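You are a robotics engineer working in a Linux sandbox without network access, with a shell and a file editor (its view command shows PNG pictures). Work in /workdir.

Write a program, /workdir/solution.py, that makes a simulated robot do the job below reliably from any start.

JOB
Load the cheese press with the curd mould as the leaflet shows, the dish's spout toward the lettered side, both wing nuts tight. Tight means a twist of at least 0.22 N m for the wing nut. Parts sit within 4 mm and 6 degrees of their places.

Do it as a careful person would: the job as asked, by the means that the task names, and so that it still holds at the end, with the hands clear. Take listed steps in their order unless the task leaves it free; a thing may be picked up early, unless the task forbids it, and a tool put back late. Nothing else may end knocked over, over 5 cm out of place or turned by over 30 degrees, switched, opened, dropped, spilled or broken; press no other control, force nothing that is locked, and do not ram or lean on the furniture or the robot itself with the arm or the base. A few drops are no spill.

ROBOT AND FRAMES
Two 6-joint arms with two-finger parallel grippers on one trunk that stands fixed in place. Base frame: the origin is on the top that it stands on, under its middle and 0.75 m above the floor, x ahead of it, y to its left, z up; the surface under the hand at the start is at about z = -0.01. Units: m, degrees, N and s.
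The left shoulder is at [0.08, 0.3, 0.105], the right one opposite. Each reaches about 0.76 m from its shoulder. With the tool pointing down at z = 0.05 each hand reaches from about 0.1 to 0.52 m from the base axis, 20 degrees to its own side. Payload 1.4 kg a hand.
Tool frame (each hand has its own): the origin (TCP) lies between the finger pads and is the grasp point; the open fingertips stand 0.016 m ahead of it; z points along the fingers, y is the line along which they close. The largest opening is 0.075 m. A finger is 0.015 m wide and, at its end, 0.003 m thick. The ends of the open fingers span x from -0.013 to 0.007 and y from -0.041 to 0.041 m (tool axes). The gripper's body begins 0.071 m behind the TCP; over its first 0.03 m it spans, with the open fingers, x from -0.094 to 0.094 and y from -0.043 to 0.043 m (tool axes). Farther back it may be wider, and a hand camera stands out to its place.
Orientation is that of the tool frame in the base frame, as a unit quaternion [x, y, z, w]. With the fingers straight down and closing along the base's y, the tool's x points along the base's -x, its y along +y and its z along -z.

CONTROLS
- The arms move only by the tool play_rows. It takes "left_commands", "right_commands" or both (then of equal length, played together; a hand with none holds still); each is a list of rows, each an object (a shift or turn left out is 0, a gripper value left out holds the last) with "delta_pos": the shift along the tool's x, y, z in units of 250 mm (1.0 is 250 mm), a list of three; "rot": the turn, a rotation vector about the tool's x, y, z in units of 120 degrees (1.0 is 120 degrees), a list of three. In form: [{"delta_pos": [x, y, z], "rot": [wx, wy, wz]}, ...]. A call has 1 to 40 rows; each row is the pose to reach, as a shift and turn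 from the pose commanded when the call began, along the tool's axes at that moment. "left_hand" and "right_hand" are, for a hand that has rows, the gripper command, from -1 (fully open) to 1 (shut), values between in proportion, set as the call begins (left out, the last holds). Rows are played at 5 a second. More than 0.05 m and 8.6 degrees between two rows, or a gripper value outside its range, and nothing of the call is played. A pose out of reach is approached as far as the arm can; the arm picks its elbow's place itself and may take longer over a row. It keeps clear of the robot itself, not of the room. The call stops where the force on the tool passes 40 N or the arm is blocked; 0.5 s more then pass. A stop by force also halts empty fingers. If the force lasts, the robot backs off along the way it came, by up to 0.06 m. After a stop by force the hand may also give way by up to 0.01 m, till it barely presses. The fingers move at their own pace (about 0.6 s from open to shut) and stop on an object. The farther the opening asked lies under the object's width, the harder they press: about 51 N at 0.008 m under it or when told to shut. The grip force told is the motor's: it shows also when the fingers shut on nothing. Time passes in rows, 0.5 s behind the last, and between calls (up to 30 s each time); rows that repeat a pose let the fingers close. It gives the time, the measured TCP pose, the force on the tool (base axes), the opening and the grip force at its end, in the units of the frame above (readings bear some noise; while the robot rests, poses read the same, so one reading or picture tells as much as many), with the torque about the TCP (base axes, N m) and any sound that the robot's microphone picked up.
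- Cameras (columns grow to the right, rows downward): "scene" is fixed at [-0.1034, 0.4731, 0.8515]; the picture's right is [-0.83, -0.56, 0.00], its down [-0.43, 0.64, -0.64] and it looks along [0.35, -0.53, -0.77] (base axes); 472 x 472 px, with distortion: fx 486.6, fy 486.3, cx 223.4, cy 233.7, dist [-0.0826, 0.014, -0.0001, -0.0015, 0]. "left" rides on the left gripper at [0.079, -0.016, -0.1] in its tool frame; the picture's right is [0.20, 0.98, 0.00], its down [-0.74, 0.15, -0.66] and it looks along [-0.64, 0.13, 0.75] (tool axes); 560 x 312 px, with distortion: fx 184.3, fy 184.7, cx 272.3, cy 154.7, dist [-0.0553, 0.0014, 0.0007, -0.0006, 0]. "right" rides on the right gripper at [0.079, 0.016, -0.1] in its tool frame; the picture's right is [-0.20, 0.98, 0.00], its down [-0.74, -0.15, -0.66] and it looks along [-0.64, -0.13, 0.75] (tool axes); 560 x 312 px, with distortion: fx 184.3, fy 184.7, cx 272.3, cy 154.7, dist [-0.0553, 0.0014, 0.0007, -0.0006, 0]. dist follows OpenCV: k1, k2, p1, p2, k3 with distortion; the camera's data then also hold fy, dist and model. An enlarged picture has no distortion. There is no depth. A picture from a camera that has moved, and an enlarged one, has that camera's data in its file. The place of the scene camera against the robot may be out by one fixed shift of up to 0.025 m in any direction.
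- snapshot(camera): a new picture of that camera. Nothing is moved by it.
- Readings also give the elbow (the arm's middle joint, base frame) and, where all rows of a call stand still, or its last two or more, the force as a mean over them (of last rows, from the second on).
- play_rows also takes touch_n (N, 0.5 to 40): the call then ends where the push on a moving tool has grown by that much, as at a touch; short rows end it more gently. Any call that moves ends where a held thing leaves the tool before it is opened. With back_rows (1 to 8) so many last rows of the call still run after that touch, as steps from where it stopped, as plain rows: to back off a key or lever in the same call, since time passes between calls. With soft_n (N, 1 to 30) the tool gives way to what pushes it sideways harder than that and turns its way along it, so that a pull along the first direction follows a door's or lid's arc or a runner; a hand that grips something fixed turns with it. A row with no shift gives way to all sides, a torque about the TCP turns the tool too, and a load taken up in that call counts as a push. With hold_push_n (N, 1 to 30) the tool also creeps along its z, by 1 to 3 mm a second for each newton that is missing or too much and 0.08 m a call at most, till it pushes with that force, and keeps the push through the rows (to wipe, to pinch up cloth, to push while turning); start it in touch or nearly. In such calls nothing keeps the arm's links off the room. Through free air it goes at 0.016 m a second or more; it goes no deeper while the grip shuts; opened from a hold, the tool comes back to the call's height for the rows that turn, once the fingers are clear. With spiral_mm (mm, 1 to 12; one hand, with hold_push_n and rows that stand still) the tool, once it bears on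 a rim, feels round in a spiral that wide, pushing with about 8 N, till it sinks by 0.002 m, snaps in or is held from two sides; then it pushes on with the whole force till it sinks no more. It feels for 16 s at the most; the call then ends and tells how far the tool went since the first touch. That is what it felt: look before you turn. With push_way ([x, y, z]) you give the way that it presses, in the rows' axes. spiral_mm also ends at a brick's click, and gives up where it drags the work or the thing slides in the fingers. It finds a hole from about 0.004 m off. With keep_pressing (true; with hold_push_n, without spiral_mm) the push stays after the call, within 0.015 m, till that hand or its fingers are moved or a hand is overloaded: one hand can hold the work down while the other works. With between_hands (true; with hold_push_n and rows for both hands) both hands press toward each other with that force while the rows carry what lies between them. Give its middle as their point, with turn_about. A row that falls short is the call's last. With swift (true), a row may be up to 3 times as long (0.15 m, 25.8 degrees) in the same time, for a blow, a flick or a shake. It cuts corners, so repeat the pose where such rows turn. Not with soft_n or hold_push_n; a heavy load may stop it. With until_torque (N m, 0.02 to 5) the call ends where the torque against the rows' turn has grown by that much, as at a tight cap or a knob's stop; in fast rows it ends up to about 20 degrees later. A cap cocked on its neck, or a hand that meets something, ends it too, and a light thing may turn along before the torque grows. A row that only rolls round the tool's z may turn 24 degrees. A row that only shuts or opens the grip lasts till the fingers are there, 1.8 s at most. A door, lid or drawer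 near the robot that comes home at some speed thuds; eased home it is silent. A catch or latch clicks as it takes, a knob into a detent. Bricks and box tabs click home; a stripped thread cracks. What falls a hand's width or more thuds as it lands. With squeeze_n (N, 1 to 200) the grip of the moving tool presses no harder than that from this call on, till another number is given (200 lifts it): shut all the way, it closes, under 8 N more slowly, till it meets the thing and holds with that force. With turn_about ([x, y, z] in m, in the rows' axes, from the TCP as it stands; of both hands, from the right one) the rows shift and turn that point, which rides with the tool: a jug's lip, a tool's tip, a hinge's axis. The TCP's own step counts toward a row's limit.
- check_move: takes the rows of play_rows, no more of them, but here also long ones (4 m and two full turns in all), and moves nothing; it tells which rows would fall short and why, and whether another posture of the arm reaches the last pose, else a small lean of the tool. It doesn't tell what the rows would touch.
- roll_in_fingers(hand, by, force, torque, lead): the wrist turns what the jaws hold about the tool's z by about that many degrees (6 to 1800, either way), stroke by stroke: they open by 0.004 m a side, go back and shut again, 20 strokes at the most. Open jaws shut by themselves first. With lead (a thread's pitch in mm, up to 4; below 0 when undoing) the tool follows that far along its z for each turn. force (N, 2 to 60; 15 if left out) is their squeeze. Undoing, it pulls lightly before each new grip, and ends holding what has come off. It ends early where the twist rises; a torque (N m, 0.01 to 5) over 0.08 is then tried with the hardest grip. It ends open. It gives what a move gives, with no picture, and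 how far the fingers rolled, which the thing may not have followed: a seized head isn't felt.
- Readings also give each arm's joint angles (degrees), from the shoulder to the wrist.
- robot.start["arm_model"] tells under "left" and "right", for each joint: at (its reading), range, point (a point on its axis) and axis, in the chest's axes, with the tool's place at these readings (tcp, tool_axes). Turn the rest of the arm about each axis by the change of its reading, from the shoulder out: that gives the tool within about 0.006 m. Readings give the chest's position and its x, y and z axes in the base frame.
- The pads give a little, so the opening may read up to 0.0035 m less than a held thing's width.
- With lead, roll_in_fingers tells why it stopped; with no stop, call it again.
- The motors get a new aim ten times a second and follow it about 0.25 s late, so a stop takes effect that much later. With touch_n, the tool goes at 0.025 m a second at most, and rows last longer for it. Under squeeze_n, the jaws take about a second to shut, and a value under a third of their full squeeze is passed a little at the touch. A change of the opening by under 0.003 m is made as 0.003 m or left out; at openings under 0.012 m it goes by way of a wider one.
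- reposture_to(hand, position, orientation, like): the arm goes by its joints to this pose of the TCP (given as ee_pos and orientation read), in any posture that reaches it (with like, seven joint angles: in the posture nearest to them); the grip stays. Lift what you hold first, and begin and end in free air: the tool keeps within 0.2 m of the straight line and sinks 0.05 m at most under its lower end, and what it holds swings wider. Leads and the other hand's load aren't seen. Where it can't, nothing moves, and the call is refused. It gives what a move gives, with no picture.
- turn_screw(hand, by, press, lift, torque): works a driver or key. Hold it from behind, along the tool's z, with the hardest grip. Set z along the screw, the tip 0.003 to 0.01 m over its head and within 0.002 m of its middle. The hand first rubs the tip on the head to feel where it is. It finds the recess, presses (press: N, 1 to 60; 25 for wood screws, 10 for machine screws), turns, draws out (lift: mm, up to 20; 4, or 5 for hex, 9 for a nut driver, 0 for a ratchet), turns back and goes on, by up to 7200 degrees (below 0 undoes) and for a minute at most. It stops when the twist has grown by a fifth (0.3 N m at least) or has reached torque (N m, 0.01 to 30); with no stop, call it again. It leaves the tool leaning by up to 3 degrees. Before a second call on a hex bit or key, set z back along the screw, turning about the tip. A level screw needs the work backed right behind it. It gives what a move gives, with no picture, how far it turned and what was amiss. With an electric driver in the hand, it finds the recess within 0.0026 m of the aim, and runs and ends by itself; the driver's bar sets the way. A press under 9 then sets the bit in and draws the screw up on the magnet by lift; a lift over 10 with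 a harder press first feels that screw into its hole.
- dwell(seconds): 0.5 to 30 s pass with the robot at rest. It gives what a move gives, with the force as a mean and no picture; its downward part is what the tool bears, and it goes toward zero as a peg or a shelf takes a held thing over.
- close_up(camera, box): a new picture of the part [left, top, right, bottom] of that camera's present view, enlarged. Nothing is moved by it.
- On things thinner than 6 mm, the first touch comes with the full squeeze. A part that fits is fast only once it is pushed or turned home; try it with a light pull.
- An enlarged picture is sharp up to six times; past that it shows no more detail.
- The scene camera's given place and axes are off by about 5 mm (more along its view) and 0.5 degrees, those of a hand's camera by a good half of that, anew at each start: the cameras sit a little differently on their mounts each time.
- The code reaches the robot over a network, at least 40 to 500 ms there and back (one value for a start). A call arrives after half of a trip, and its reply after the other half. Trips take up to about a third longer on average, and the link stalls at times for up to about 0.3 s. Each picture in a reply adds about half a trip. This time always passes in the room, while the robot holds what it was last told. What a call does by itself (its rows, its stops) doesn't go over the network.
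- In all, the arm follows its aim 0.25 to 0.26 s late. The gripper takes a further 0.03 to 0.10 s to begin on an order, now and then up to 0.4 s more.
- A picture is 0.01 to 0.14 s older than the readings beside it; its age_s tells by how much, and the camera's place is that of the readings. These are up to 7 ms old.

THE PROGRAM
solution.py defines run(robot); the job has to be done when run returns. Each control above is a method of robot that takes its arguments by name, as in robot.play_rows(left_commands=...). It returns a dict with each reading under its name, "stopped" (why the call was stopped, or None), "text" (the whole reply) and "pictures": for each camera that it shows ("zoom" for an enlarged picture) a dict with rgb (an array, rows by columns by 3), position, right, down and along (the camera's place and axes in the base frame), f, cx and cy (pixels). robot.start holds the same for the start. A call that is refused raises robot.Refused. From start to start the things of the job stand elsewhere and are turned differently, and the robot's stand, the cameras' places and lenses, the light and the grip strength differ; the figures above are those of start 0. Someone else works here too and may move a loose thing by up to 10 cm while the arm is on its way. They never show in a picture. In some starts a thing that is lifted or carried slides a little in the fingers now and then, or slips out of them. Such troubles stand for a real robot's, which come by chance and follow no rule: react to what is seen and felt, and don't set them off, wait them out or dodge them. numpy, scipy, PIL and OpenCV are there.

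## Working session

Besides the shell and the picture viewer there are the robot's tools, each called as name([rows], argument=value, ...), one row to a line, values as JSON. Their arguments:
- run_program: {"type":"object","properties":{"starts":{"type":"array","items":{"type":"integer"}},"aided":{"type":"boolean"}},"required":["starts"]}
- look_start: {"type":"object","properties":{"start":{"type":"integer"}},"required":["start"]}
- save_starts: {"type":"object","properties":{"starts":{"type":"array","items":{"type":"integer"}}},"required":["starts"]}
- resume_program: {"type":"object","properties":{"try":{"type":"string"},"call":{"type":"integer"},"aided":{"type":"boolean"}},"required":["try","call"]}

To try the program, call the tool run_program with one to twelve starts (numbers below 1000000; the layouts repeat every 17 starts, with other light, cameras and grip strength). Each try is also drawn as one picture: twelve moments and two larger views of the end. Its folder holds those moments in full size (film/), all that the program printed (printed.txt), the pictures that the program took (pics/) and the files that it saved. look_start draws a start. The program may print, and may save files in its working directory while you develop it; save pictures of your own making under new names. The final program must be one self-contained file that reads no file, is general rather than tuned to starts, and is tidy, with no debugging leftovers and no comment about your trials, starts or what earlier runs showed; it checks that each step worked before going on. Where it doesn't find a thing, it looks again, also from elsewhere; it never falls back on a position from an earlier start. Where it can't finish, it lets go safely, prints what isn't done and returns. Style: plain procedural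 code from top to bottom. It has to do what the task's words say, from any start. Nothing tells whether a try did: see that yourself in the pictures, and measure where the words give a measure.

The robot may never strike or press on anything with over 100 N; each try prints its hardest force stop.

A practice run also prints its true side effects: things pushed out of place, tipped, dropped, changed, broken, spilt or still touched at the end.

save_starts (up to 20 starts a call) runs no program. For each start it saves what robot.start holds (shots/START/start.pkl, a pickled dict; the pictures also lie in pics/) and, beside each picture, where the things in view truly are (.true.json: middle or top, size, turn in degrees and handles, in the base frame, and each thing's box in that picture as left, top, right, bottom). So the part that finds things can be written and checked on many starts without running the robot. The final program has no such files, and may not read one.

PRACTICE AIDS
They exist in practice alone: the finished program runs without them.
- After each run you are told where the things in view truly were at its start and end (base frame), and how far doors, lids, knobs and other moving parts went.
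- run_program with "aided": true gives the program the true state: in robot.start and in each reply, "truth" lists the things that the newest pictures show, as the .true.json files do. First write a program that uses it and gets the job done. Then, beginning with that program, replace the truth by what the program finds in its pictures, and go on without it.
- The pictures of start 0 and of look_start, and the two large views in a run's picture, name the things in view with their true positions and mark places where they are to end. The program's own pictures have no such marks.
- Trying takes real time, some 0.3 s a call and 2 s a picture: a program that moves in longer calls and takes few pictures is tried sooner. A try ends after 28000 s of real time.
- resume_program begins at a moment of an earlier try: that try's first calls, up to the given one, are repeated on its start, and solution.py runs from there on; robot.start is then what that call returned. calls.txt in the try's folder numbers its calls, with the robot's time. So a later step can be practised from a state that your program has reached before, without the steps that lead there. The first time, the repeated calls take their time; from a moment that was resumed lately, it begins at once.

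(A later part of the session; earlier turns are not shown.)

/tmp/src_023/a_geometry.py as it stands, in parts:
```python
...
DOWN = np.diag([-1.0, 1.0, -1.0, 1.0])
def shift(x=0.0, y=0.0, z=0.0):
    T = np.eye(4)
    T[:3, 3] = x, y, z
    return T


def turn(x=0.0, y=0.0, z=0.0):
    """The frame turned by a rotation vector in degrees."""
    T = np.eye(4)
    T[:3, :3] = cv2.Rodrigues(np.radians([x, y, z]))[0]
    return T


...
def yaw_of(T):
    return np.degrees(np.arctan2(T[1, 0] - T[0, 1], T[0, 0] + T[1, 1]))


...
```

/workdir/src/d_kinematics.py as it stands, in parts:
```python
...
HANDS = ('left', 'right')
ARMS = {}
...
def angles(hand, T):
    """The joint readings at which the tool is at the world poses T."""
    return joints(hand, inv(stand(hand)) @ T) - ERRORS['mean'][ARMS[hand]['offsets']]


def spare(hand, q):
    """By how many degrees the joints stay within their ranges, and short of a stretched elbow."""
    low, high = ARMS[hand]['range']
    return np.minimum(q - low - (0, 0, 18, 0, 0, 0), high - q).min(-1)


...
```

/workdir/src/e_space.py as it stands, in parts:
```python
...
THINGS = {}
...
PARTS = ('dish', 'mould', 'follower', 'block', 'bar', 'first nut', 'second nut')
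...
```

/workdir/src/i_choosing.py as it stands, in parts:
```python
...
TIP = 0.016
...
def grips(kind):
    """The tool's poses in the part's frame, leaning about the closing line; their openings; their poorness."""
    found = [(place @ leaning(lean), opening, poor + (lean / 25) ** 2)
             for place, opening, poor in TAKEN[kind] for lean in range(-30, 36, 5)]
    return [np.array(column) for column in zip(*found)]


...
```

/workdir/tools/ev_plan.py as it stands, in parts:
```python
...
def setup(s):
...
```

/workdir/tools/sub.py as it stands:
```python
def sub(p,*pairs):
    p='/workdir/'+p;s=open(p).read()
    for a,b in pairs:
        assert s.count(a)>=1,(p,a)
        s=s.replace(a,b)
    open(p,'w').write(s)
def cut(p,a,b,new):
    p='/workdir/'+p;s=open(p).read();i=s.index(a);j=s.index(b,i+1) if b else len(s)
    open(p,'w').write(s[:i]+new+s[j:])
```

```bash
cd /workdir && cat src/k_screwing.py src/z_run.py dev/e8.py dev/nlib.py dev/trace.py dev/log.py
```

```text
# ---------------------------------------------------------------- the wing nuts

PITCH = 0.00125
BITE = 0.0016  # how far a nut drops over its rod's end before the thread takes
RUN_DOWN = 360 * (ROD_TOP - BITE - SEAT['bar'][1] - height_of('bar')) / PITCH  # degrees from there to the level bar
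CLEAR_OF_WINGS = 0.06
ASKEW = 32  # degrees by which the wings may stand off the jaws' faces while these grip the hub
TIGHT = 0.55  # N m as read: twice the twist asked for, and the wrist's friction


def start_thread(robot, name):
    """Sets the held nut on its rod and turns it till a pull doesn't take it off."""
    hand = holder(name)
    arm = ARMS[hand]
    for radius in (0.002, 0.004, 0.005, 0.006):
        found = strain(hand, name, seat_of(name) @ turns(2, ANY_TURN) @ inv(arm['hold']), arm['release'], 0.004)
        _, half, middle = min((worst - half / 10, half, middle) for half in (30, 40, 50)
                              for worst, middle in zip(over_swing(found, half), ANY_TURN))
        seat = line_up(robot, hand, middle + half, 0.005)
        lower(robot, hand, seat, -0.005)
        stir(robot, hand, seat, radius)
        pressed = upright(seat, pose_of(name)[2, 3] - 0.005)
        swing = [pressed @ turn(z=-angle) for angle in range(0, 2 * half + 1, 5)]
        drive(robot, hand, [angles(hand, holding_at(hand, T)) for T in swing], free=False)
        down = lifted(hand, swing[-1])
        if lower(robot, hand, swing[-1], down + 0.011) < down + 0.004:
            lower(robot, hand, upright(pose_of(name)), 0)
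            return let_go(robot, hand)
        glide(robot, hand, holding_at(hand, shift(z=0.03) @ swing[-1]))
    raise Trouble(f'the {name} does not take on its thread')


def on_rod(robot, hand, name, press_too=False):
    """Finds how the nut sits on its rod; False if it doesn't show there."""
    views = [look_at(robot, hand, name, 0.012)]
    if press_too:
        sight_press(robot, hand, views)
    for slack, anew in ((spread_of(0.0002, 0.0005, 0.3, 90), False), (spread_of(0.0005, 0.002, 0.3, 90), True)):
        height = np.clip(THINGS[name][2, 3], ROD_TOP - 0.015, ROD_TOP)
        THINGS[name] = shift(*seat_of(name)[:2, 3], height) @ turn(z=yaw_of(THINGS[name]))
        if observe(hand, name, slack, views, anew):
            return True
    return not press_too and on_rod(robot, hand, name, True)


def best_stroke(name):
    """The hand that turns the nut most easily, its tool's lean, and the middle and half width of its strokes."""
    leans, choices = np.arange(-35, 36, 5.0), []
    tools = shift(*seat_of(name)[:2, 3], THINGS[name][2, 3] + 0.006) @ turns(2, ANY_TURN)[:, None] @ leaning(leans)
    for hand in HANDS:
        found = strain(hand, name, tools, CLEAR_OF_WINGS, 0.003, ['bar', 'press']) + (leans / 25) ** 2
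        for half in (40, 50, 60):
            total = over_swing(found, half) - half / 5
            m, n = np.unravel_index(np.argmin(total), total.shape)
            choices.append((total[m, n], hand, leans[n], ANY_TURN[m], half))
    return min(choices)[1:]


def over_nut(name, stroke, angle, rise=0.0):
    """Joint readings with the jaws at the nut's hub or so high above, at that angle of the stroke."""
    hand, lean, middle, _ = stroke
    foot = THINGS[name][:3, 3]
    return leaned(hand, shift(*foot + (0.006 + rise) * UP) @ turn(z=middle + angle) @ leaning(lean), foot, 2.0)


def reach_nut(robot, name):
    """Takes the better hand over the nut and gives its stroke; None, and the nut forgotten, if it isn't on its rod."""
    bearings_taken(robot, best_stroke(name)[0])
    stroke = best_stroke(name)
    hand = stroke[0]
    jaws(robot, hand, CLEAR_OF_WINGS)
    for angle in (0, 30, -30):
        travel(robot, hand, over_nut(name, stroke, angle, 0.035))
        if on_rod(robot, hand, name, True):
            return stroke
    forget(name)
    return None


def twist(hand):
    return NOW[hand + '_wrist_torque'][2]


def screw_down(robot, name, most):
    """Turns the nut by its hub, stroke by stroke, till it is tight or has gone so many degrees.

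    Gives whether it is tight and how far it went. Once it is snug, it is turned in short steps.
    """
    stroke = reach_nut(robot, name)
    if stroke is None:
        raise Trouble(f'the {name} is not on its rod')
    hand, lean, middle, half = stroke

    def swung():
        return wrap(yaw_of(tool(hand) @ inv(leaning(lean))) - middle)

    def wings():
        return yaw_of(THINGS[name]) - middle

    def swing(to, rise=0.0):
        return [over_nut(name, stroke, angle, rise) for angle in np.linspace(swung(), to, int(abs(to - swung()) / 7.2) + 2)[1:]]

    turned, tight, snug, rise = 0.0, False, False, 0.03
    for _ in range(int(most / 50) + 5):
        were = wings()
        trailing = (were - half + ASKEW) % 180
        first = half if trailing < 195 - 2 * half else half + trailing - 180
        drive(robot, hand, swing(first, rise), 1.45, wait=3, **jaws_at(hand, CLEAR_OF_WINGS))
        if rise:
            glide(robot, hand, tool(hand, over_nut(name, stroke, first)), 0.25)
        seen, rise = on_rod(robot, hand, name), 0.0
        slip = wrap(2 * (wings() - were)) / 2
        turned -= slip
        if not seen or turned > most - 10:
            break
        if abs(slip) > 15:
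            continue
        settle(robot, hand, tool(hand, over_nut(name, stroke, first)), 0.0025, tries=2)
        before, last = swung(), max(-half, first - most + turned)
        if snug:
            jaws(robot, hand, 0)
        else:
            drive(robot, hand, swing(last, -0.001), 1.45, free=False, wait=5, until_torque=0.35, **jaws_at(hand, 0))
        for angle in np.arange(swung() - 4, last - 2, -4.0) if swung() > last + 8 else ():
            drive(robot, hand, [over_nut(name, stroke, angle, -0.001)], free=False)
            tight = twist(hand) > TIGHT
            log('## step %.1f %.1f'%(before-angle,before-swung()),W(hand))
            if tight or not gripping(hand):
                break
        snug = twist(hand) > 0.25
        turned += before - swung()
        log('## stroke %.0f..%.0f d%.0f slip %.0f -> %.0f'%(before,swung(),wrap(2*(wings()-before))/2,slip,turned),W(hand))
        THINGS[name] = THINGS[name] @ shift(z=PITCH * (swung() - before) / 360) @ turn(z=swung() - before)
        if tight or turned > most - 10:
            break
    jaws(robot, hand, CLEAR_OF_WINGS)
    glide(robot, hand, shift(z=0.04) @ tool(hand))
    return tight, turned


def pair_nuts():
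    """Gives each nut the rod that it is more easily brought to."""
    one, other = PARTS[5:]
    totals = []
    for _ in range(2):
        totals.append(sum(min(best_grip(name, seat_of(name), ANY_TURN, True)[0], 9) for name in (one, other)))
        THINGS[one], THINGS[other] = THINGS[other], THINGS[one]
    if totals[1] < totals[0]:
        THINGS[one], THINGS[other] = THINGS[other], THINGS[one]


def run_down(robot, name):
    """Turns the nut down to where the level bar's top is."""
    left = RUN_DOWN - 150
    for _ in range(4):
        tight, turned = screw_down(robot, name, left)
        left -= turned
        if left < (700 if tight else 30):
            return
    raise Trouble(f'the {name} does not run down its thread')


def tighten(robot):
    """Tightens the nuts by turns till both are tight and neither goes much farther."""
    firm = 0
    for name in PARTS[:4:-1] * 4:
        tight, turned = screw_down(robot, name, 720)
        firm = (firm + 1 if turned < 45 else 1) * tight
        if firm == 3:
            return
    raise Trouble('the nuts do not get tight')


# ---------------------------------------------------------------- the job

def run(robot):
    wake(robot)
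    survey(robot)
def run(robot):
    try:
        wake(robot);survey(robot)
        for name in PARTS[:5]:
            bring(robot,name,place,seated)
            checkpoint(name)
        pair_nuts()
        for name in PARTS[5:]:
            bring(robot,name,start_thread,reach_nut)
            checkpoint(name+' on')
            run_down(robot,name)
            checkpoint(name)
        tighten(robot)
        log('ALL DONE')
        for hand in HANDS: park(robot,hand)
        snapshot(robot,'scene')
    except Exception: log(traceback.format_exc())
    save()
def nut_truth():
    return [(t['yaw'],t['tilt'],t['foot_top_z'][0]) for t in NOW.get('truth') or [] if t['name']=='wing nut' and t['centre'][2]>.05]
def W(h): return 'F%s M%s o%.1f'%(np.round(NOW[h+'_contact_force']),np.round(NOW[h+'_wrist_torque'],2),ARMS[h]['opening']*1e3)
tr('on_rod',lambda r,robot,h,n,*a:'%s %s %s'%(r,pose(inv(THINGS['press'])@THINGS[n]),nut_truth()))
tr('start_thread',lambda r,robot,n:'%s'%r)
tr('screw_down',lambda r,robot,n,*a,**k:'%s %s %.0f'%(n,*r))
tr('best_stroke',lambda r,n:'%s b%.0f mid %.0f half %.0f'%r)
import functools,copy
DEPTH=[0]
def tr(name,show):
    f=globals()[name]
    @functools.wraps(f)
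    def w(*a,**k):
        DEPTH[0]+=1
        try: r=f(*a,**k)
        finally: DEPTH[0]-=1
        try:
            s=show(r,*a,**k)
            if s is not None: log(' '*DEPTH[0]+name,s)
        except Exception: log('trace',name,traceback.format_exc())
        return r
    globals()[name]=w
def pose(T): return '%s y%.1f t%.1f'%(mm(T[:3,3]),yaw_of(T),tilt_of(T))
def _pic(r,robot,camera,*a,**k):
    r['n']=len(VIEWS);keep(camera,r,fits=[]);return None
tr('close_up',_pic);tr('snapshot',_pic)
def _fit(r,views,name,T,cov,*a,**k):
    for v in views: VIEWS[v['n']]['fits'].append((name,T,cov,r[0],r[1],v['T']))
    return '#%s %s share %.2f step %s'%(','.join(str(v['n']) for v in views),name,r[1],mm(gap(T,r[0])))
tr('fit_part',_fit)
tr('fit_press',lambda r,views,cov:_fit(r,views,'press',THINGS['press'],cov))
CALLS=[0]
def _note(r,reply):
    CALLS[0]+=1
    if reply.get('stopped'): return 'STOP %s | %s'%(reply['stopped'],reply['text'][:300].replace('\n',' '))
    for k in reply:
        if 'sound' in k and reply[k]: return 'SOUND %s'%reply[k]
tr('note',_note)
def F(h): return 'F%s'%np.round(NOW[h+'_contact_force'])
tr('settle',lambda r,robot,h,T,*a,**k:'%s off %.1f %s'%(h,r*1e3,mm(gap(T,tool(h)))))
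tr('glide',lambda r,robot,h,T,*a,**k:'%s %s miss %s %s'%(h,r,mm(gap(T,tool(h))),F(h)))
tr('ease',lambda r,robot,h,q,free=True,**k:None if free else '%s miss %s %s'%(h,mm(gap(tool(h,q),tool(h))),F(h)))
tr('travel',lambda r,robot,h,q,*a,**k:'%s q%s miss %s'%(h,q.round(0),mm(gap(tool(h,q),tool(h)))))
tr('jaws',lambda r,robot,h,o,*a,**k:'%s %.3f -> %.4f %.0fN call %d'%(h,o,ARMS[h]['opening'],NOW[h+'_grip_force'],CALLS[0]))
tr('check_hold',lambda r,robot,h,*a,**k:'%s part %s'%(r,pose(inv(THINGS['press'])@tool(h)@ARMS[h]['hold'])))
tr('observe',lambda r,h,n,*a,**k:'%s %s %s'%(n,r,pose(inv(THINGS['press'])@THINGS[n])))
tr('identify',lambda r,robot,c,n,T:'%s %s %s'%(c,n,pose(THINGS[n]) if n in THINGS else 'no'))
tr('sight_press',lambda r,robot,h,*a:'%s %s'%(r,ERRORS['mean'][ARMS[h]['offsets']].round(1)))
tr('best_grip',lambda r,n,*a,**k:'%s %.1f %s b%.0f o%.0f'%(n,r[0],r[1],np.degrees(np.arcsin(r[2][2,0])),r[3]*1e3))
tr('take',lambda r,robot,n,*a:'%s %s'%(n,r))
tr('sink',lambda r,robot,h,seat,d:'%s lifted %.1f of %.0f'%(r,1e3*lifted(h,seat),1e3*d))
tr('stir',lambda r,robot,h,T,rad:'%s %s'%(mm(gap(T,pose_of(ARMS[h]['load']))),F(h)))
tr('shows_seated',lambda r,robot,h,n:'%s %s %s'%(n,r,[t for t in truths() if n in t[0]]))
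tr('stopover',lambda r,n:'%s %.1f %s'%(n,r[0],r[1] is not None and pose(r[1])))
tr('forget',lambda r,n:n)
tr('lookout',lambda r,h,T:'%s'%mm(gap(T,tool(h,r)@ARMS[h]['hold'])))
def _init(self,*a): log('TROUBLE',*a);Exception.__init__(self,*a)
Trouble.__init__=_init
tr('steady',lambda r,robot,h:ARMS[h]['halt'])
def checkpoint(tag):
    log('CHECKPOINT',tag,'call',CALLS[0]-1)
    pickle.dump(dict(ARMS=ARMS,ERRORS=ERRORS,THINGS=THINGS,CAMERAS=CAMERAS,PLACED=PLACED),open('state_%s.pkl'%tag.replace(' ','_'),'wb'))
def resume(robot,path):
    S=pickle.load(open(path,'rb'))
    for k,v in S.items(): globals()[k].extend(v) if k=='PLACED' else globals()[k].update(v)
    note(robot.start)
def truths():
    return [(t['name'],t['centre'],t['yaw']) for t in NOW.get('truth') or []]
import pickle,time,traceback
np.set_printoptions(precision=4,suppress=True,linewidth=200)
LOGF=open('log.txt','w')
def log(*a): print('[%6.1f]'%NOW.get('time',0),*a,file=LOGF,flush=True)
def mm(g): return (np.asarray(g)*[1e3,1e3,1e3,1,1,1][:len(g)]).round(1)
VIEWS=[]
def keep(tag,view,**more):
    VIEWS.append(dict(more,tag=tag,n=NPIC[0],view={k:v for k,v in view.items() if k not in('lab','rgb')},rgb=cv2.imencode('.jpg',(view['rgb']*255).round().astype(np.uint8),[cv2.IMWRITE_JPEG_QUALITY,94])[1],things=dict(THINGS),errors=dict(ERRORS),arms=pickle.loads(pickle.dumps(ARMS)),truth=NOW.get('truth')))
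NPIC=[0]
def save(): pickle.dump(VIEWS,open('views.pkl','wb'))
```

```bash
cd /workdir && cat src/c_vision.py; ls runs | tail -20; cat tools/ev_plan.py; cat tools/brief.sh
```

```text
# ---------------------------------------------------------------- pictures

def make_view(picture):
    T = np.eye(4)
    u, _, vt = np.linalg.svd(np.array([picture['right'], picture['down'], picture['along']]).T)
    T[:3, :3], T[:3, 3] = u @ vt, picture['position']
    rgb = np.asarray(picture['rgb'], np.float32) / 255
    lab = cv2.GaussianBlur(cv2.cvtColor(rgb, cv2.COLOR_RGB2LAB), (0, 0), 0.9)
    return dict(T=T, lab=lab, rgb=rgb, f=np.array([picture['f'], picture.get('fy', picture['f'])]),
                centre=np.array([picture['cx'], picture['cy']]), dist=picture.get('dist'), cover=[], open=np.ones((1, 1), np.float32))


def pixel(view, P):
    q = carry(inv(view['T']), P)
    xy = q[..., :2] / np.maximum(q[..., 2:], 1e-3)
    if view['dist'] is not None:
        r2 = np.minimum(np.sum(xy ** 2, -1, keepdims=True), 5.0)
        xy = xy * (1 + view['dist'][0] * r2 + view['dist'][1] * r2 ** 2)
    return xy * view['f'] + view['centre']


def in_picture(view, uv, border=2):
    h, w = view['lab'].shape[:2]
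    return np.all((uv >= border) & (uv < (w - 1 - border, h - 1 - border)), axis=-1)


def sample(image, uv):
    uv = np.asarray(uv, np.float32)
    return cv2.remap(image, uv[..., 0], uv[..., 1], cv2.INTER_LINEAR, borderMode=cv2.BORDER_REPLICATE)


def traced(view, body, T, others=()):
    """The body's visible edge points at pose T: place, pixel, outward normal in the picture, light side."""
    eye = view['T'][:3, 3]
    P, along, out, light = outline(body, carry(inv(T), eye))
    P, along, out = carry(T, P), along @ T[:3, :3].T, out @ T[:3, :3].T
    uv = pixel(view, P)
    shown = in_picture(view, uv, 4)
    if len(P):
        shown &= sample(view['open'], uv[None])[0] > 0.5
    for other, U in list(others) + view['cover']:
        shown &= ~hidden(other, carry(inv(U), eye), carry(inv(U), P))
    way = pixel(view, P + 1e-4 * along) - uv
    normal = unit(way[:, ::-1] * (1, -1))
    normal *= np.sign(np.sum(normal * (pixel(view, P + 1e-4 * out) - uv), 1) + 1e-12)[:, None]
    return P[shown], uv[shown], normal[shown], light[shown]


def edge_profiles(view, uv, normal, light, reach):
    """Across each edge point: where the picture has edges that run the same way, and how clear they are."""
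    s = np.arange(-np.ceil(reach) - 1, np.ceil(reach) + 1.1, 1.0)
    spots = uv[:, None] + normal[:, None] * s[:, None]
    side = 1.5 * normal[:, None, ::-1] * (1, -1)
    a, b, c = (sample(view['lab'], spots + k * side) for k in (-1, 0, 1))
    across = np.gradient(a + b + c, axis=1) / 3
    size = np.linalg.norm(across, axis=2)
    lengthwise = np.linalg.norm(c - a, axis=2) / 3
    clear = size ** 2 / (size ** 2 + 1.5 ** 2 + 3 * lengthwise ** 2) * (0.6 + 0.4 * size / (size + 5))
    clear *= np.where(light[:, None] * across[..., 0] < 0, 0.1, 1.0) * sample(view['open'], spots)
    left, mid, right = size[:, :-2], size[:, 1:-1], size[:, 2:]
    peak = (mid >= left) & (mid > right) & in_picture(view, spots[:, 1:-1], 1)
    where = s[1:-1] + np.clip(0.5 * (right - left) / np.maximum(2 * mid - left - right, 1e-6), -0.5, 0.5)
    return where, clear[:, 1:-1] * peak


def spread_of(across, up, tilt, yaw):
    """The covariance of a pose that may be off by so many m and degrees."""
    return np.diag(np.maximum([across, across, up, tilt, tilt, yaw], 1e-5) ** 2)


def refine(views, body, T, cov, reach=0.006, others=(), anchor=None):
    """Fits the body's edges to the pictures from pose T on; cov tells how far it may be from anchor.

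    Gives the pose, the share of its edges that were found, and the information
    that the pictures hold on the pose.
    """
    anchor = T if anchor is None else anchor
    prior = np.linalg.inv(cov)
    share, info = 0.0, np.zeros((6, 6))
    for width in np.r_[np.geomspace(reach, 0.0008, 5), 0.0004]:
        rows = []
        for view in views:
            P, uv, normal, light = traced(view, body, T, others)
            if len(P) < 4:
                continue
            rate = np.stack([np.sum((pixel(view, P + 1e-4 * e) - uv) * normal, 1) / 1e-4 for e in np.eye(3)], 1)
            J = np.c_[rate, np.radians(np.cross(P - T[:3, 3], rate))]
            spread = np.maximum(0.5 * width * np.linalg.norm(rate, axis=1), 0.8)
            rows.append((J, spread, *edge_profiles(view, uv, normal, light, min(2.5 * spread.max() + 1, 60))))
        if not rows:
            return T, 0.0, np.zeros((6, 6))
        step, offset = np.zeros(6), gap(anchor, T)
        for _ in range(8):
            info, pull, found = np.zeros((6, 6)), np.zeros(6), []
            for J, spread, where, clear in rows:
                miss = where - (J @ step)[:, None]
                vote = clear * np.exp(-0.5 * (miss / spread[:, None]) ** 2)
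                total = vote.sum(1)
                weight = total / (total + 0.3) / (3 * spread ** 2)
                info += J.T @ (J * weight[:, None])
                pull += J.T @ (weight * np.sum(vote * miss, 1) / (total + 1e-9))
                found.append(np.max(clear * np.exp(-0.5 * (miss / (spread[:, None] + 0.4)) ** 4), 1))
            step += np.linalg.solve(info + prior, pull - prior @ (offset + step))
        T, share = nudged(T, step), float(np.mean(np.concatenate(found)))
    return T, share, info


def agreement(view, body, T, others=(), within=0.001):
    """The share of the body's edges that the picture shows within so much of pose T."""
    _, uv, normal, light = traced(view, body, T, others)
    if len(uv) < 4:
        return 0.0
    reach = max(1.2, within * view['f'][0] / np.linalg.norm(T[:3, 3] - view['T'][:3, 3]))
    where, clear = edge_profiles(view, uv, normal, light, 1.5 * reach)
    return float(np.sum(np.max(clear * np.exp(-0.5 * (where / reach) ** 2), 1)) / (len(uv) + 5))


def slide(view, body, T, span, turned=(0,), others=(), keep=3):
    """The best few poses for the body's edges within span of T, shifted level and turned about the vertical."""
    scale = view['f'][0] / np.linalg.norm(T[:3, 3] - view['T'][:3, 3])
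    pitch = max(span / 14, 1.2 / scale)
    lab = cv2.GaussianBlur(view['lab'], (0, 0), max(0.5, 0.25 * pitch * scale))
    field = cv2.GaussianBlur(edge_field(lab), (0, 0), 0.5 * pitch * scale)
    n = int(np.ceil(span / pitch))
    grid = np.stack(np.meshgrid(*[np.arange(-n, n + 1) * pitch] * 2, [0.0]), -1).reshape(-1, 3)
    boundless = dict(view, lab=np.empty((10 ** 5, 10 ** 5, 0)), centre=view['centre'] + 5e4, open=np.ones((1, 1), np.float32))
    tried = []
    for angle in turned:
        U = nudged(T, np.r_[0, 0, 0, 0, 0, angle])
        P, _, normal, light = traced(boundless, body, U, others)
        if len(P) < 8:
            continue
        P, normal = P[::len(P) // 150 + 1], normal[::len(P) // 150 + 1]
        uv = pixel(view, P + grid[:, None])
        double = np.c_[normal[:, 0] ** 2 - normal[:, 1] ** 2, 2 * normal[:, 0] * normal[:, 1]]
        score = np.mean(np.sum(sample(field, uv) * double, 2) * in_picture(view, uv) * sample(view['open'], uv), 1)
        tried += [(score[k], np.r_[grid[k], 0, 0, angle]) for k in np.argsort(-score)[:40]]
    best = []
    for _, step in sorted(tried, key=lambda t: -t[0]):
        if all(np.linalg.norm(step[:2] - b[:2]) > 2.5 * pitch or abs(step[5] - b[5]) > 12 for b in best):
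            best.append(step)
            if len(best) == keep:
                break
    return [nudged(T, step) for step in best]


def edge_field(lab):
    """Thin edges as vectors of twice their direction's angle, so that either light side counts alike."""
    gx, gy = (cv2.Sobel(lab, cv2.CV_32F, *k, scale=0.125) for k in ((1, 0), (0, 1)))
    field = np.dstack([np.sum(gx * gx - gy * gy, 2), np.sum(2 * gx * gy, 2)])
    power = np.sum(gx * gx + gy * gy, 2)
    return field / (power + cv2.GaussianBlur(power, (0, 0), 3) + 1.0)[..., None]


def plan_view(view, z, pitch):
    """The picture as seen from straight above, true for things at height z, and each cell's place."""
    X, Y = np.meshgrid(np.arange(-0.15, 0.80, pitch), np.arange(-0.92, 0.92, pitch))
    P = np.dstack([X, Y, np.full_like(X, z)])
    uv = pixel(view, P)
    seen = in_picture(view, uv) & (carry(inv(view['T']), P)[..., 2] > 0.03)
    scale = view['f'][0] / abs(view['T'][2, 3] - z)
    return sample(cv2.GaussianBlur(view['lab'], (0, 0), max(0.3, 0.25 * pitch * scale)), uv), seen, P


def likeness(kind, lab):
    """From 0 to 1, how well colours suit the part's top."""
    L, a, b = lab[..., 0], lab[..., 1], lab[..., 2]
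    chroma = np.hypot(a, b)
    if kind == 'follower':
        return np.clip((-b - 10) / 12, 0, 1)
    if kind == 'nut':
        return np.clip((b - 16) / 16, 0, 1) * np.clip((b - a) / 12, 0, 1)
    if kind in ('dish', 'mould'):
        return np.clip((L - 25) / 25, 0, 1) * np.clip((38 - chroma) / 14, 0, 1) * np.clip((b + 25) / 10, 0, 1)
    if kind == 'block':
        return np.clip((a + b + 4) / 10, 0, 1)
    return np.clip((a + b - 2) / 12, 0, 1) * np.clip((L - 15) / 15, 0, 1)


# The height of each part's clearest level outline, and the turns that are searched.
OUTLINES = dict(press=(0.030, range(-90, 90, 4)), dish=(0.020, [0]), mould=(0.080, [0]), follower=(0.008, [0]),
                block=(0.050, [0]), bar=(0.018, range(-90, 90, 3)), nut=(0.011, [0]))


def sightings(view, kind, table, count):
    """The likeliest places of a part anywhere on the table, as (score, pose), best first."""
    z, turns = OUTLINES[kind]
    pitch = 0.002 if kind in ('nut', 'block') else 0.003
    lab, seen, P = plan_view(view, table + z, pitch)
    colour = likeness(kind, lab).astype(np.float32)
    if kind == 'nut':
        yellow = np.where(seen, lab[..., 2] + 30 * colour, 0).astype(np.float32)
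        spot = yellow - cv2.morphologyEx(yellow, cv2.MORPH_OPEN, np.ones((17, 17), np.uint8))
        best = cv2.GaussianBlur(spot, (0, 0), 3.5) / 40
        angle = np.zeros_like(best)
    else:
        field = cv2.GaussianBlur(edge_field(lab) * seen[..., None], (0, 0), 0.8).astype(np.float32)
        e = SHAPES[kind]['edges']
        e = e[(np.abs(e[:, 2] - z) < 0.0045) & (e[:, 5] == 0)]
        if kind == 'dish':
            e = e[np.hypot(e[:, 0], e[:, 1]) < 0.059]
        n = int(np.hypot(e[:, 0], e[:, 1]).max() / pitch) + 2
        best, angle = np.zeros(seen.shape, np.float32), np.zeros(seen.shape)
        for a in turns:
            R = turn(z=a)
            cells = np.round(carry(R, e[:, :3]) / pitch).astype(int) + n
            across = 2 * (np.arctan2(e[:, 4], e[:, 3]) + np.radians(a + 90))
            score = 0
            for k, part in enumerate((np.cos(across), np.sin(across))):
                kernel = np.zeros((2 * n + 1, 2 * n + 1), np.float32)
                np.add.at(kernel, (cells[:, 1], cells[:, 0]), part / len(e))
                score = score + cv2.filter2D(field[..., k], -1, kernel, borderType=cv2.BORDER_CONSTANT)
            angle[score > best] = a
            best = np.maximum(best, score)
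        best = 3 * best * (0.2 + 0.8 * cv2.blur(colour, (9, 9)))
    best = best * seen * (np.hypot(P[..., 0] - 0.06, np.abs(P[..., 1]) - 0.3) < 0.70)
    found = []
    for _ in range(count):
        k = np.unravel_index(np.argmax(best), best.shape)
        if best[k] <= 0:
            break
        found.append((float(best[k]), shift(P[k][0], P[k][1], table) @ turn(z=angle[k])))
        best[np.linalg.norm(P - P[k], axis=2) < 0.035] = 0
    return found


023_start4
023_start5
023_start7
023_start8
023_start9
024_start1
024_start10
024_start11
024_start12
024_start14
024_start16
024_start2
024_start4
024_start5
024_start7
024_start8
024_start9
025_start5
026_start4
026_start5
import sys;sys.path.insert(0,'/workdir/tools')
from dbg import *
import time
g=load_src();globals().update({k:v for k,v in g.items() if k not in('mm',)})
def setup(s):
    st=pickle.load(open(f'/workdir/shots/{s}/start.pkl','rb'))
    class R: start=st
    wake(R)
    V=pickle.load(open(survey_run(s)+'/views.pkl','rb'))
    THINGS['press']=[d for d in V if d['tag']=='letters'][0]['things']['press']
    n=0
    for k,T in true_poses(g,s):
        if k=='nut': k=PARTS[5+n];n+=1
        if k!='leaflet': THINGS[k]=T
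    d=[d for d in views(survey_run(s)) if d['tag']=='parked'][0]
    L=[d for d in V if d['tag']=='letters'][0]['view']['T']
    find_leaflet(dict(d['view'],T=L,open=np.ones((1,1),np.float32),cover=[]))
if __name__=='__main__':
  for s in range(17):
    setup(s);P=THINGS['press'];out=[];t0=time.time()
    for name in PARTS:
        kind=kind_of(name)
        if name==PARTS[5]: pair_nuts()
        c,hand,G,o=best_grip(name,seat_of(name),end_turns(name),True)
        txt='%s %s %.1f b%d%s'%(name[:3],hand[0],c,round(np.degrees(np.arcsin(G[2,0]))),'W' if kind=='nut' and o>.05 else '')
        if c>5:
            c2,T=stopover(name);txt+=' [%.1f %s]'%(c2,None if T is None else T[:2,3].round(2))
        out.append(txt)
        THINGS[name]=seat_of(name);PLACED.append(name)
    print(s,P[:2,3].round(2),'%.0fs'%(time.time()-t0),' | '.join(out))
#!/bin/sh
# brief.sh run-number [pattern]
for d in /workdir/runs/$1_*; do echo "== $(basename $d)"; grep -E "${2:-best_grip|take |sink|stir|seated|stopover|lost|STOP|SOUND|steady|CHECK|Error|Trouble}" $d/log.txt | uniq | cut -c1-${3:-130}; done
```

```bash
cd /workdir && timeout 560 python3 tools/ev_plan.py 2>&1 | tail -20
```

```text
0 [ 0.21 -0.01] 1s dis l 3.3 b0 | mou l 0.5 b-5 | fol r 0.4 b-10 | blo r 0.8 b-10 | bar r 1.9 b-15 | fir r 2.8 b-25 | sec r 1.8 b-20
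1 [0.33 0.26] 8s dis l 4.0 b15 | mou l 0.3 b-5 | fol l 0.6 b-10 | blo l 0.9 b-10 | bar l inf b-30 [4.1 [0.15 0.  ]] | fir l 4.9 b-15 | sec l inf b-30 [inf None]
2 [0.3 0.1] 4s dis l 3.5 b5 | mou l 0.5 b-5 | fol r 1.8 b-20 | blo r 1.6 b-20 | bar l 2.6 b-20 | fir l 11.3 b-30W [9.3 [0.27 0.36]] | sec r 2.2 b-25
3 [ 0.3  -0.28] 1s dis r 3.9 b-10 | mou r 0.4 b-5 | fol r 0.7 b-10 | blo r 0.7 b-10 | bar r 3.7 b-10 | fir r 3.2 b-20 | sec r 2.0 b-20
4 [ 0.32 -0.25] 1s dis r 3.4 b0 | mou r 0.3 b-5 | fol r 0.6 b-10 | blo r 0.6 b-10 | bar r 3.6 b5 | fir r 3.5 b-20 | sec r 2.2 b-20
5 [0.3 0.3] 7s dis l 3.2 b0 | mou l 0.4 b-5 | fol l 0.4 b-5 | blo l 0.5 b-10 | bar l 4.2 b-5 | fir l 45.0 b-5W [9.2 [0.15 0.48]] | sec l 9.9 b-30 [8.2 [0.15 0.  ]]
6 [ 0.29 -0.12] 1s dis r 3.7 b10 | mou l 1.1 b-15 | fol r 0.4 b-10 | blo r 0.7 b-10 | bar r 2.0 b-20 | fir r 2.8 b-20 | sec r 2.8 b-15
7 [ 0.3  -0.11] 1s dis l 3.5 b5 | mou r 0.3 b-5 | fol r 0.6 b-10 | blo r 1.1 b10 | bar r 2.9 b-20 | fir l 3.2 b-25 | sec r 3.5 b-10
8 [0.27 0.1 ] 4s dis l 3.6 b-15 | mou l 0.4 b5 | fol r 1.2 b-20 | blo l 0.9 b-10 | bar r 2.7 b-25 | fir l 8.2 b-30 [7.2 [0.27 0.36]] | sec r 2.1 b-20
9 [0.31 0.12] 1s dis l 3.3 b0 | mou l 0.5 b-5 | fol l 0.4 b-10 | blo r 2.1 b-25 | bar r 3.3 b-30 | fir l 3.5 b-15 | sec r 2.4 b-25
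10 [ 0.31 -0.04] 3s dis l 3.9 b-15 | mou l 1.2 b-10 | fol r 0.9 b10 | blo r 1.3 b15 | bar r 2.2 b-20 | fir r 228.7 b-30 [4.8 [ 0.15 -0.12]] | sec r 2.4 b-15
11 [0.3  0.02] 1s dis l 3.3 b0 | mou l 0.4 b5 | fol r 0.8 b-15 | blo r 1.3 b-15 | bar r 2.7 b-20 | fir r 4.3 b-30 | sec r 4.6 b-20W
12 [0.3  0.06] 1s dis l 3.5 b0 | mou l 0.4 b5 | fol r 0.9 b-15 | blo r 1.9 b-20 | bar r 3.7 b-25 | fir l 3.6 b-30 | sec r 2.0 b-20
13 [0.31 0.04] 1s dis l 3.4 b0 | mou l 0.4 b0 | fol l 0.9 b-10 | blo r 1.4 b-15 | bar r 2.7 b-25 | fir l 2.6 b-20 | sec r 1.8 b-20
14 [0.31 0.04] 4s dis l 3.4 b0 | mou l 0.6 b-5 | fol l 2.0 b10 | blo r 1.2 b-15 | bar r 6.3 b-20 [2.7 [ 0.27 -0.36]] | fir l 2.6 b-20 | sec r 2.0 b-20
15 [0.31 0.08] 1s dis l 3.3 b0 | mou l 0.6 b0 | fol r 1.8 b-20 | blo l 1.2 b-15 | bar r 3.0 b-25 | fir l 2.2 b-20 | sec r 2.4 b-25
16 [0.31 0.04] 4s dis l 3.9 b-15 | mou l 1.0 b10 | fol r 1.1 b-15 | blo l 0.9 b-15 | bar r 3.0 b-25 | fir l 5.8 b-25W [5.9 [0.27 0.3 ]] | sec r 2.8 b-20
```

```bash
cd /workdir && awk -F'[][]' '$2>1560 && $2<1625' runs/024_start5/log.txt | cut -c1-260
```

```text
[1561.0]    fit_part #215 second nut share 0.58 step [  0.3  -1.6   0.2  -0.4  -0.2 -19.1]
[1561.0]   observe second nut True [ -0. -95. 165.] y-51.1 t0.0
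[1561.0]  on_rod True [ -0. -95. 165.] y-51.1 t0.0 [(123.0, 0, 0.159), (-42.0, 0, 0.156)]
[1563.5]    fit_part #216 second nut share 0.61 step [ 0.3  0.  -0.3 -0.2  0.   0.8]
[1563.5]   observe second nut True [  0.  -95.  164.9] y-50.4 t0.1
[1563.5]  on_rod True [  0.  -95.  164.9] y-50.4 t0.1 [(123.0, 0, 0.159), (-42.0, 0, 0.156)]
[1563.5]  settle left off 2.1 [-0.4  1.7  1.6  0.3 -0.2  0.8]
[1567.6] ## stroke -5..-59 d-32 slip 1 -> 939 F[-4.  1.  0.] M[-0.24  0.12  0.12] o13.7
[1573.0]    fit_part #217 second nut share 0.58 step [-1.1  1.8  0.2  0.6  0.3  9. ]
[1573.0]   observe second nut True [ -0.  -95.  164.8] y-94.6 t0.1
[1573.0]  on_rod True [ -0.  -95.  164.8] y-94.6 t0.1 [(78.0, 0, 0.159), (-42.0, 0, 0.156)]
[1573.0]  settle left off 2.0 [ 0.2 -1.6 -1.7 -0.3  0.2 -0.3]
[1579.0] ## stroke 60..-59 d39 slip 9 -> 1049 F[-3. -0. -0.] M[0.08 0.13 0.07] o13.7
[1583.0]    fit_part #218 second nut share 0.59 step [  0.8  -1.7   0.3  -0.3  -0.2 -17.9]
[1583.0]   observe second nut True [  0.  -95.  164.3] y128.9 t0.0
[1583.0]  on_rod True [  0.  -95.  164.3] y128.9 t0.0 [(-57.0, 0, 0.158), (-42.0, 0, 0.156)]
[1585.5]    fit_part #219 second nut share 0.62 step [-0.1 -0.4 -0.3 -0.3  0.1  0.7]
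[1585.5]   observe second nut True [ -0.  -95.  164.3] y129.4 t0.1
[1585.5]  on_rod True [ -0.  -95.  164.3] y129.4 t0.1 [(-57.0, 0, 0.158), (-42.0, 0, 0.156)]
[1585.5]  settle left off 2.0 [-0.3  1.   2.9 -0.2 -0.6  0.7]
[1589.6] ## stroke -5..-59 d-32 slip 1 -> 1119 F[-2. -0.  1.] M[-0.07  0.21  0.08] o13.7
[1595.0]    fit_part #220 second nut share 0.58 step [-0.5  1.9  0.5  0.5  0.1  9.1]
[1595.0]   observe second nut True [ -0.  -95.  164.1] y85.2 t0.1
[1595.0]  on_rod True [ -0.  -95.  164.1] y85.2 t0.1 [(-102.0, 0, 0.158), (-42.0, 0, 0.156)]
[1595.0]  settle left off 2.3 [ 0.2 -1.7 -2.5 -0.1  0.4 -0.4]
[1600.2]  note STOP stopped in row 19 (left hand): the force on the tool passed its limit at 40 N (the readings are from after the stop); the commanded pose is now the measured one | time: 1600.2 left_ee_pos: [0.2689, 0.2207, 0.1752] left_orientation: [0.345, 
[1601.0]  steady stopped in row 19 (left hand): the force on the tool passed its limit at 40 N (the readings are from after the stop); the commanded pose is now the measured one
[1601.9] ## step 83.2 82.3 F[-0. -2.  4.] M[-0.12  0.18  0.08] o13.7
[1602.9] ## step 87.2 86.5 F[-2. -2. -1.] M[-0.01  0.23  0.09] o13.7
[1603.9] ## step 91.2 90.5 F[-2.  0. -4.] M[-0.36 -0.02  0.08] o13.7
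[1604.9] ## step 95.2 94.5 F[-3. -0. -3.] M[-0.17  0.13  0.11] o13.7
[1605.9] ## step 99.2 98.7 F[-3. -3. -4.] M[0.16 0.12 0.04] o13.7
[1606.9] ## step 103.2 102.6 F[-3. -2. -4.] M[-0.16  0.05  0.05] o13.7
[1607.9] ## step 107.2 106.6 F[-4. -0. -3.] M[-0.36 -0.07  0.08] o13.7
[1608.9] ## step 111.2 110.5 F[-3. -2. -3.] M[-0.02 -0.02  0.07] o13.7
[1609.9] ## step 115.2 114.3 F[-3. -1. -3.] M[-0.32  0.16  0.1 ] o13.7
[1610.9] ## step 119.2 118.2 F[-2. -1. -2.] M[-0.33  0.2   0.08] o13.7
[1610.9] ## stroke 60..-59 d39 slip 9 -> 1228 F[-2. -1. -2.] M[-0.33  0.2   0.08] o13.7
[1614.7]    fit_part #221 second nut share 0.56 step [  0.4  -1.7  -0.   -0.4  -0.2 -18.7]
[1614.7]   observe second nut True [ -0.  -95.  163.7] y-51.7 t0.0
[1614.7]  on_rod True [ -0.  -95.  163.7] y-51.7 t0.0 [(123.0, 0, 0.158), (-42.0, 0, 0.156)]
[1617.1]    fit_part #222 second nut share 0.62 step [ 0.1 -0.2 -0.1 -0.3 -0.   1. ]
[1617.1]   observe second nut True [ -0.  -95.  163.7] y-50.8 t0.1
[1617.1]  on_rod True [ -0.  -95.  163.7] y-50.8 t0.1 [(123.0, 0, 0.158), (-42.0, 0, 0.156)]
[1617.1]  settle left off 2.1 [-0.   1.   3.   0.  -0.7  0.9]
[1621.4] ## stroke -6..-59 d-32 slip 1 -> 1299 F[-3.  0.  1.] M[-0.06  0.23  0.07] o13.7
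```

```bash
cd /workdir && cat > /tmp/far.py <<'E'
import sys;sys.path.insert(0,'/workdir/tools')
from ev_plan import *
setup(1)
for n in PARTS: print(n,THINGS[n][:2,3].round(3),round(yaw_of(THINGS[n])))
h='right'
foot=ARMS[h]['foot']
print('tilt: max r for roll 0,30,60,90,110')
for tilt in range(0,61,10):
    out=[]
    for roll in (0,30,60,90,110):
        rs=np.arange(.3,.8,.005)
        T=np.array([shift(foot[0]+r,foot[1],0.004+0.005)@turn(y=-tilt)@turn(z=roll)@DOWN@shift(z=0.005-TIP) for r in rs])
        ok=spare(h,angles(h,T))>1.5
        out.append(rs[ok].max().round(3) if ok.any() else None)
    print(tilt,out)
far=[]
for s in range(17):
    setup(s)
    for n in PARTS:
        r=min(np.linalg.norm(THINGS[n][:2,3]-ARMS[h]['foot']) for h in HANDS)
        far.append((round(r,3),s,n))
print(sorted(far)[-14:]);print(sorted(far)[:10])
E
python3 /tmp/far.py
```

```text
dish [0.181 0.448] 42
mould [0.208 0.275] 108
follower [0.412 0.059] 13
block [ 0.138 -0.126] -136
bar [ 0.431 -0.197] -84
first nut [0.443 0.232] -82
second nut [ 0.606 -0.011] -149
tilt: max r for roll 0,30,60,90,110
0 [np.float64(0.465), np.float64(0.47), np.float64(0.485), np.float64(0.505), np.float64(0.52)]
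10 [np.float64(0.51), np.float64(0.515), np.float64(0.53), np.float64(0.555), np.float64(0.57)]
20 [np.float64(0.555), np.float64(0.56), np.float64(0.575), np.float64(0.6), np.float64(0.615)]
30 [np.float64(0.6), np.float64(0.605), np.float64(0.62), np.float64(0.645), np.float64(0.66)]
40 [np.float64(0.645), np.float64(0.65), np.float64(0.665), np.float64(0.685), np.float64(0.695)]
50 [np.float64(0.69), np.float64(0.69), np.float64(0.705), np.float64(0.72), np.float64(0.73)]
60 [np.float64(0.725), np.float64(0.73), np.float64(0.735), np.float64(0.75), np.float64(0.755)]
[(np.float64(0.446), 11, 'bar'), (np.float64(0.446), 15, 'first nut'), (np.float64(0.451), 13, 'follower'), (np.float64(0.454), 10, 'mould'), (np.float64(0.456), 10, 'second nut'), (np.float64(0.458), 14, 'follower'), (np.float64(0.465), 4, 'second nut'), (np.float64(0.471), 7, 'bar'), (np.float64(0.472), 16, 'mould'), (np.float64(0.475), 2, 'follower'), (np.float64(0.491), 15, 'follower'), (np.float64(0.494), 12, 'block'), (np.float64(0.504), 3, 'first nut'), (np.float64(0.618), 1, 'second nut')]
[(np.float64(0.099), 10, 'first nut'), (np.float64(0.106), 5, 'first nut'), (np.float64(0.134), 7, 'block'), (np.float64(0.142), 0, 'block'), (np.float64(0.142), 6, 'second nut'), (np.float64(0.146), 10, 'follower'), (np.float64(0.147), 7, 'first nut'), (np.float64(0.15), 1, 'mould'), (np.float64(0.153), 13, 'first nut'), (np.float64(0.154), 2, 'dish')]
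```

```bash
cd /workdir && python3 - <<'E'
import sys;sys.path.insert(0,'tools')
from sub import *
sub('src/i_choosing.py',("for lean in range(-30, 36, 5)]","for lean in range(-45, 36, 5)]"))
E
timeout 560 python3 tools/ev_plan.py 2>&1 | grep -E '^(1|2|5|8|10|11|16) '
```

```text
1 [0.33 0.26] 10s dis l 4.0 b15 | mou l 0.3 b-5 | fol l 0.6 b-10 | blo l 0.9 b-10 | bar l inf b-45 [4.1 [0.15 0.  ]] | fir l 4.9 b-15 | sec r 8.5 b-45 [6.6 [0.15 0.06]]
2 [0.3 0.1] 5s dis l 3.5 b5 | mou l 0.5 b-5 | fol r 1.8 b-20 | blo r 1.6 b-20 | bar l 2.6 b-20 | fir l 11.3 b-30W [9.3 [0.27 0.36]] | sec r 2.2 b-25
5 [0.3 0.3] 8s dis l 3.2 b0 | mou l 0.4 b-5 | fol l 0.4 b-5 | blo l 0.5 b-10 | bar l 4.2 b-5 | fir l 45.0 b-5W [6.5 [0.15 0.  ]] | sec l 9.7 b-40 [7.9 [0.15 0.  ]]
8 [0.27 0.1 ] 5s dis l 3.6 b-15 | mou l 0.4 b5 | fol r 1.2 b-20 | blo l 0.9 b-10 | bar r 2.7 b-25 | fir l 8.2 b-30 [7.2 [0.27 0.36]] | sec r 2.1 b-20
10 [ 0.31 -0.04] 4s dis l 3.9 b-15 | mou l 1.2 b-10 | fol r 0.9 b10 | blo r 1.3 b15 | bar r 2.2 b-20 | fir l 60.9 b-45 [4.8 [ 0.15 -0.12]] | sec r 2.4 b-15
11 [0.3  0.02] 1s dis l 3.3 b0 | mou l 0.4 b5 | fol r 0.8 b-15 | blo r 1.3 b-15 | bar r 2.7 b-20 | fir r 4.3 b-30 | sec r 4.6 b-20W
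16 [0.31 0.04] 5s dis l 3.9 b-15 | mou l 1.0 b10 | fol r 1.1 b-15 | blo l 0.9 b-15 | bar r 3.0 b-25 | fir l 5.8 b-25W [5.9 [0.27 0.3 ]] | sec r 2.8 b-20
```

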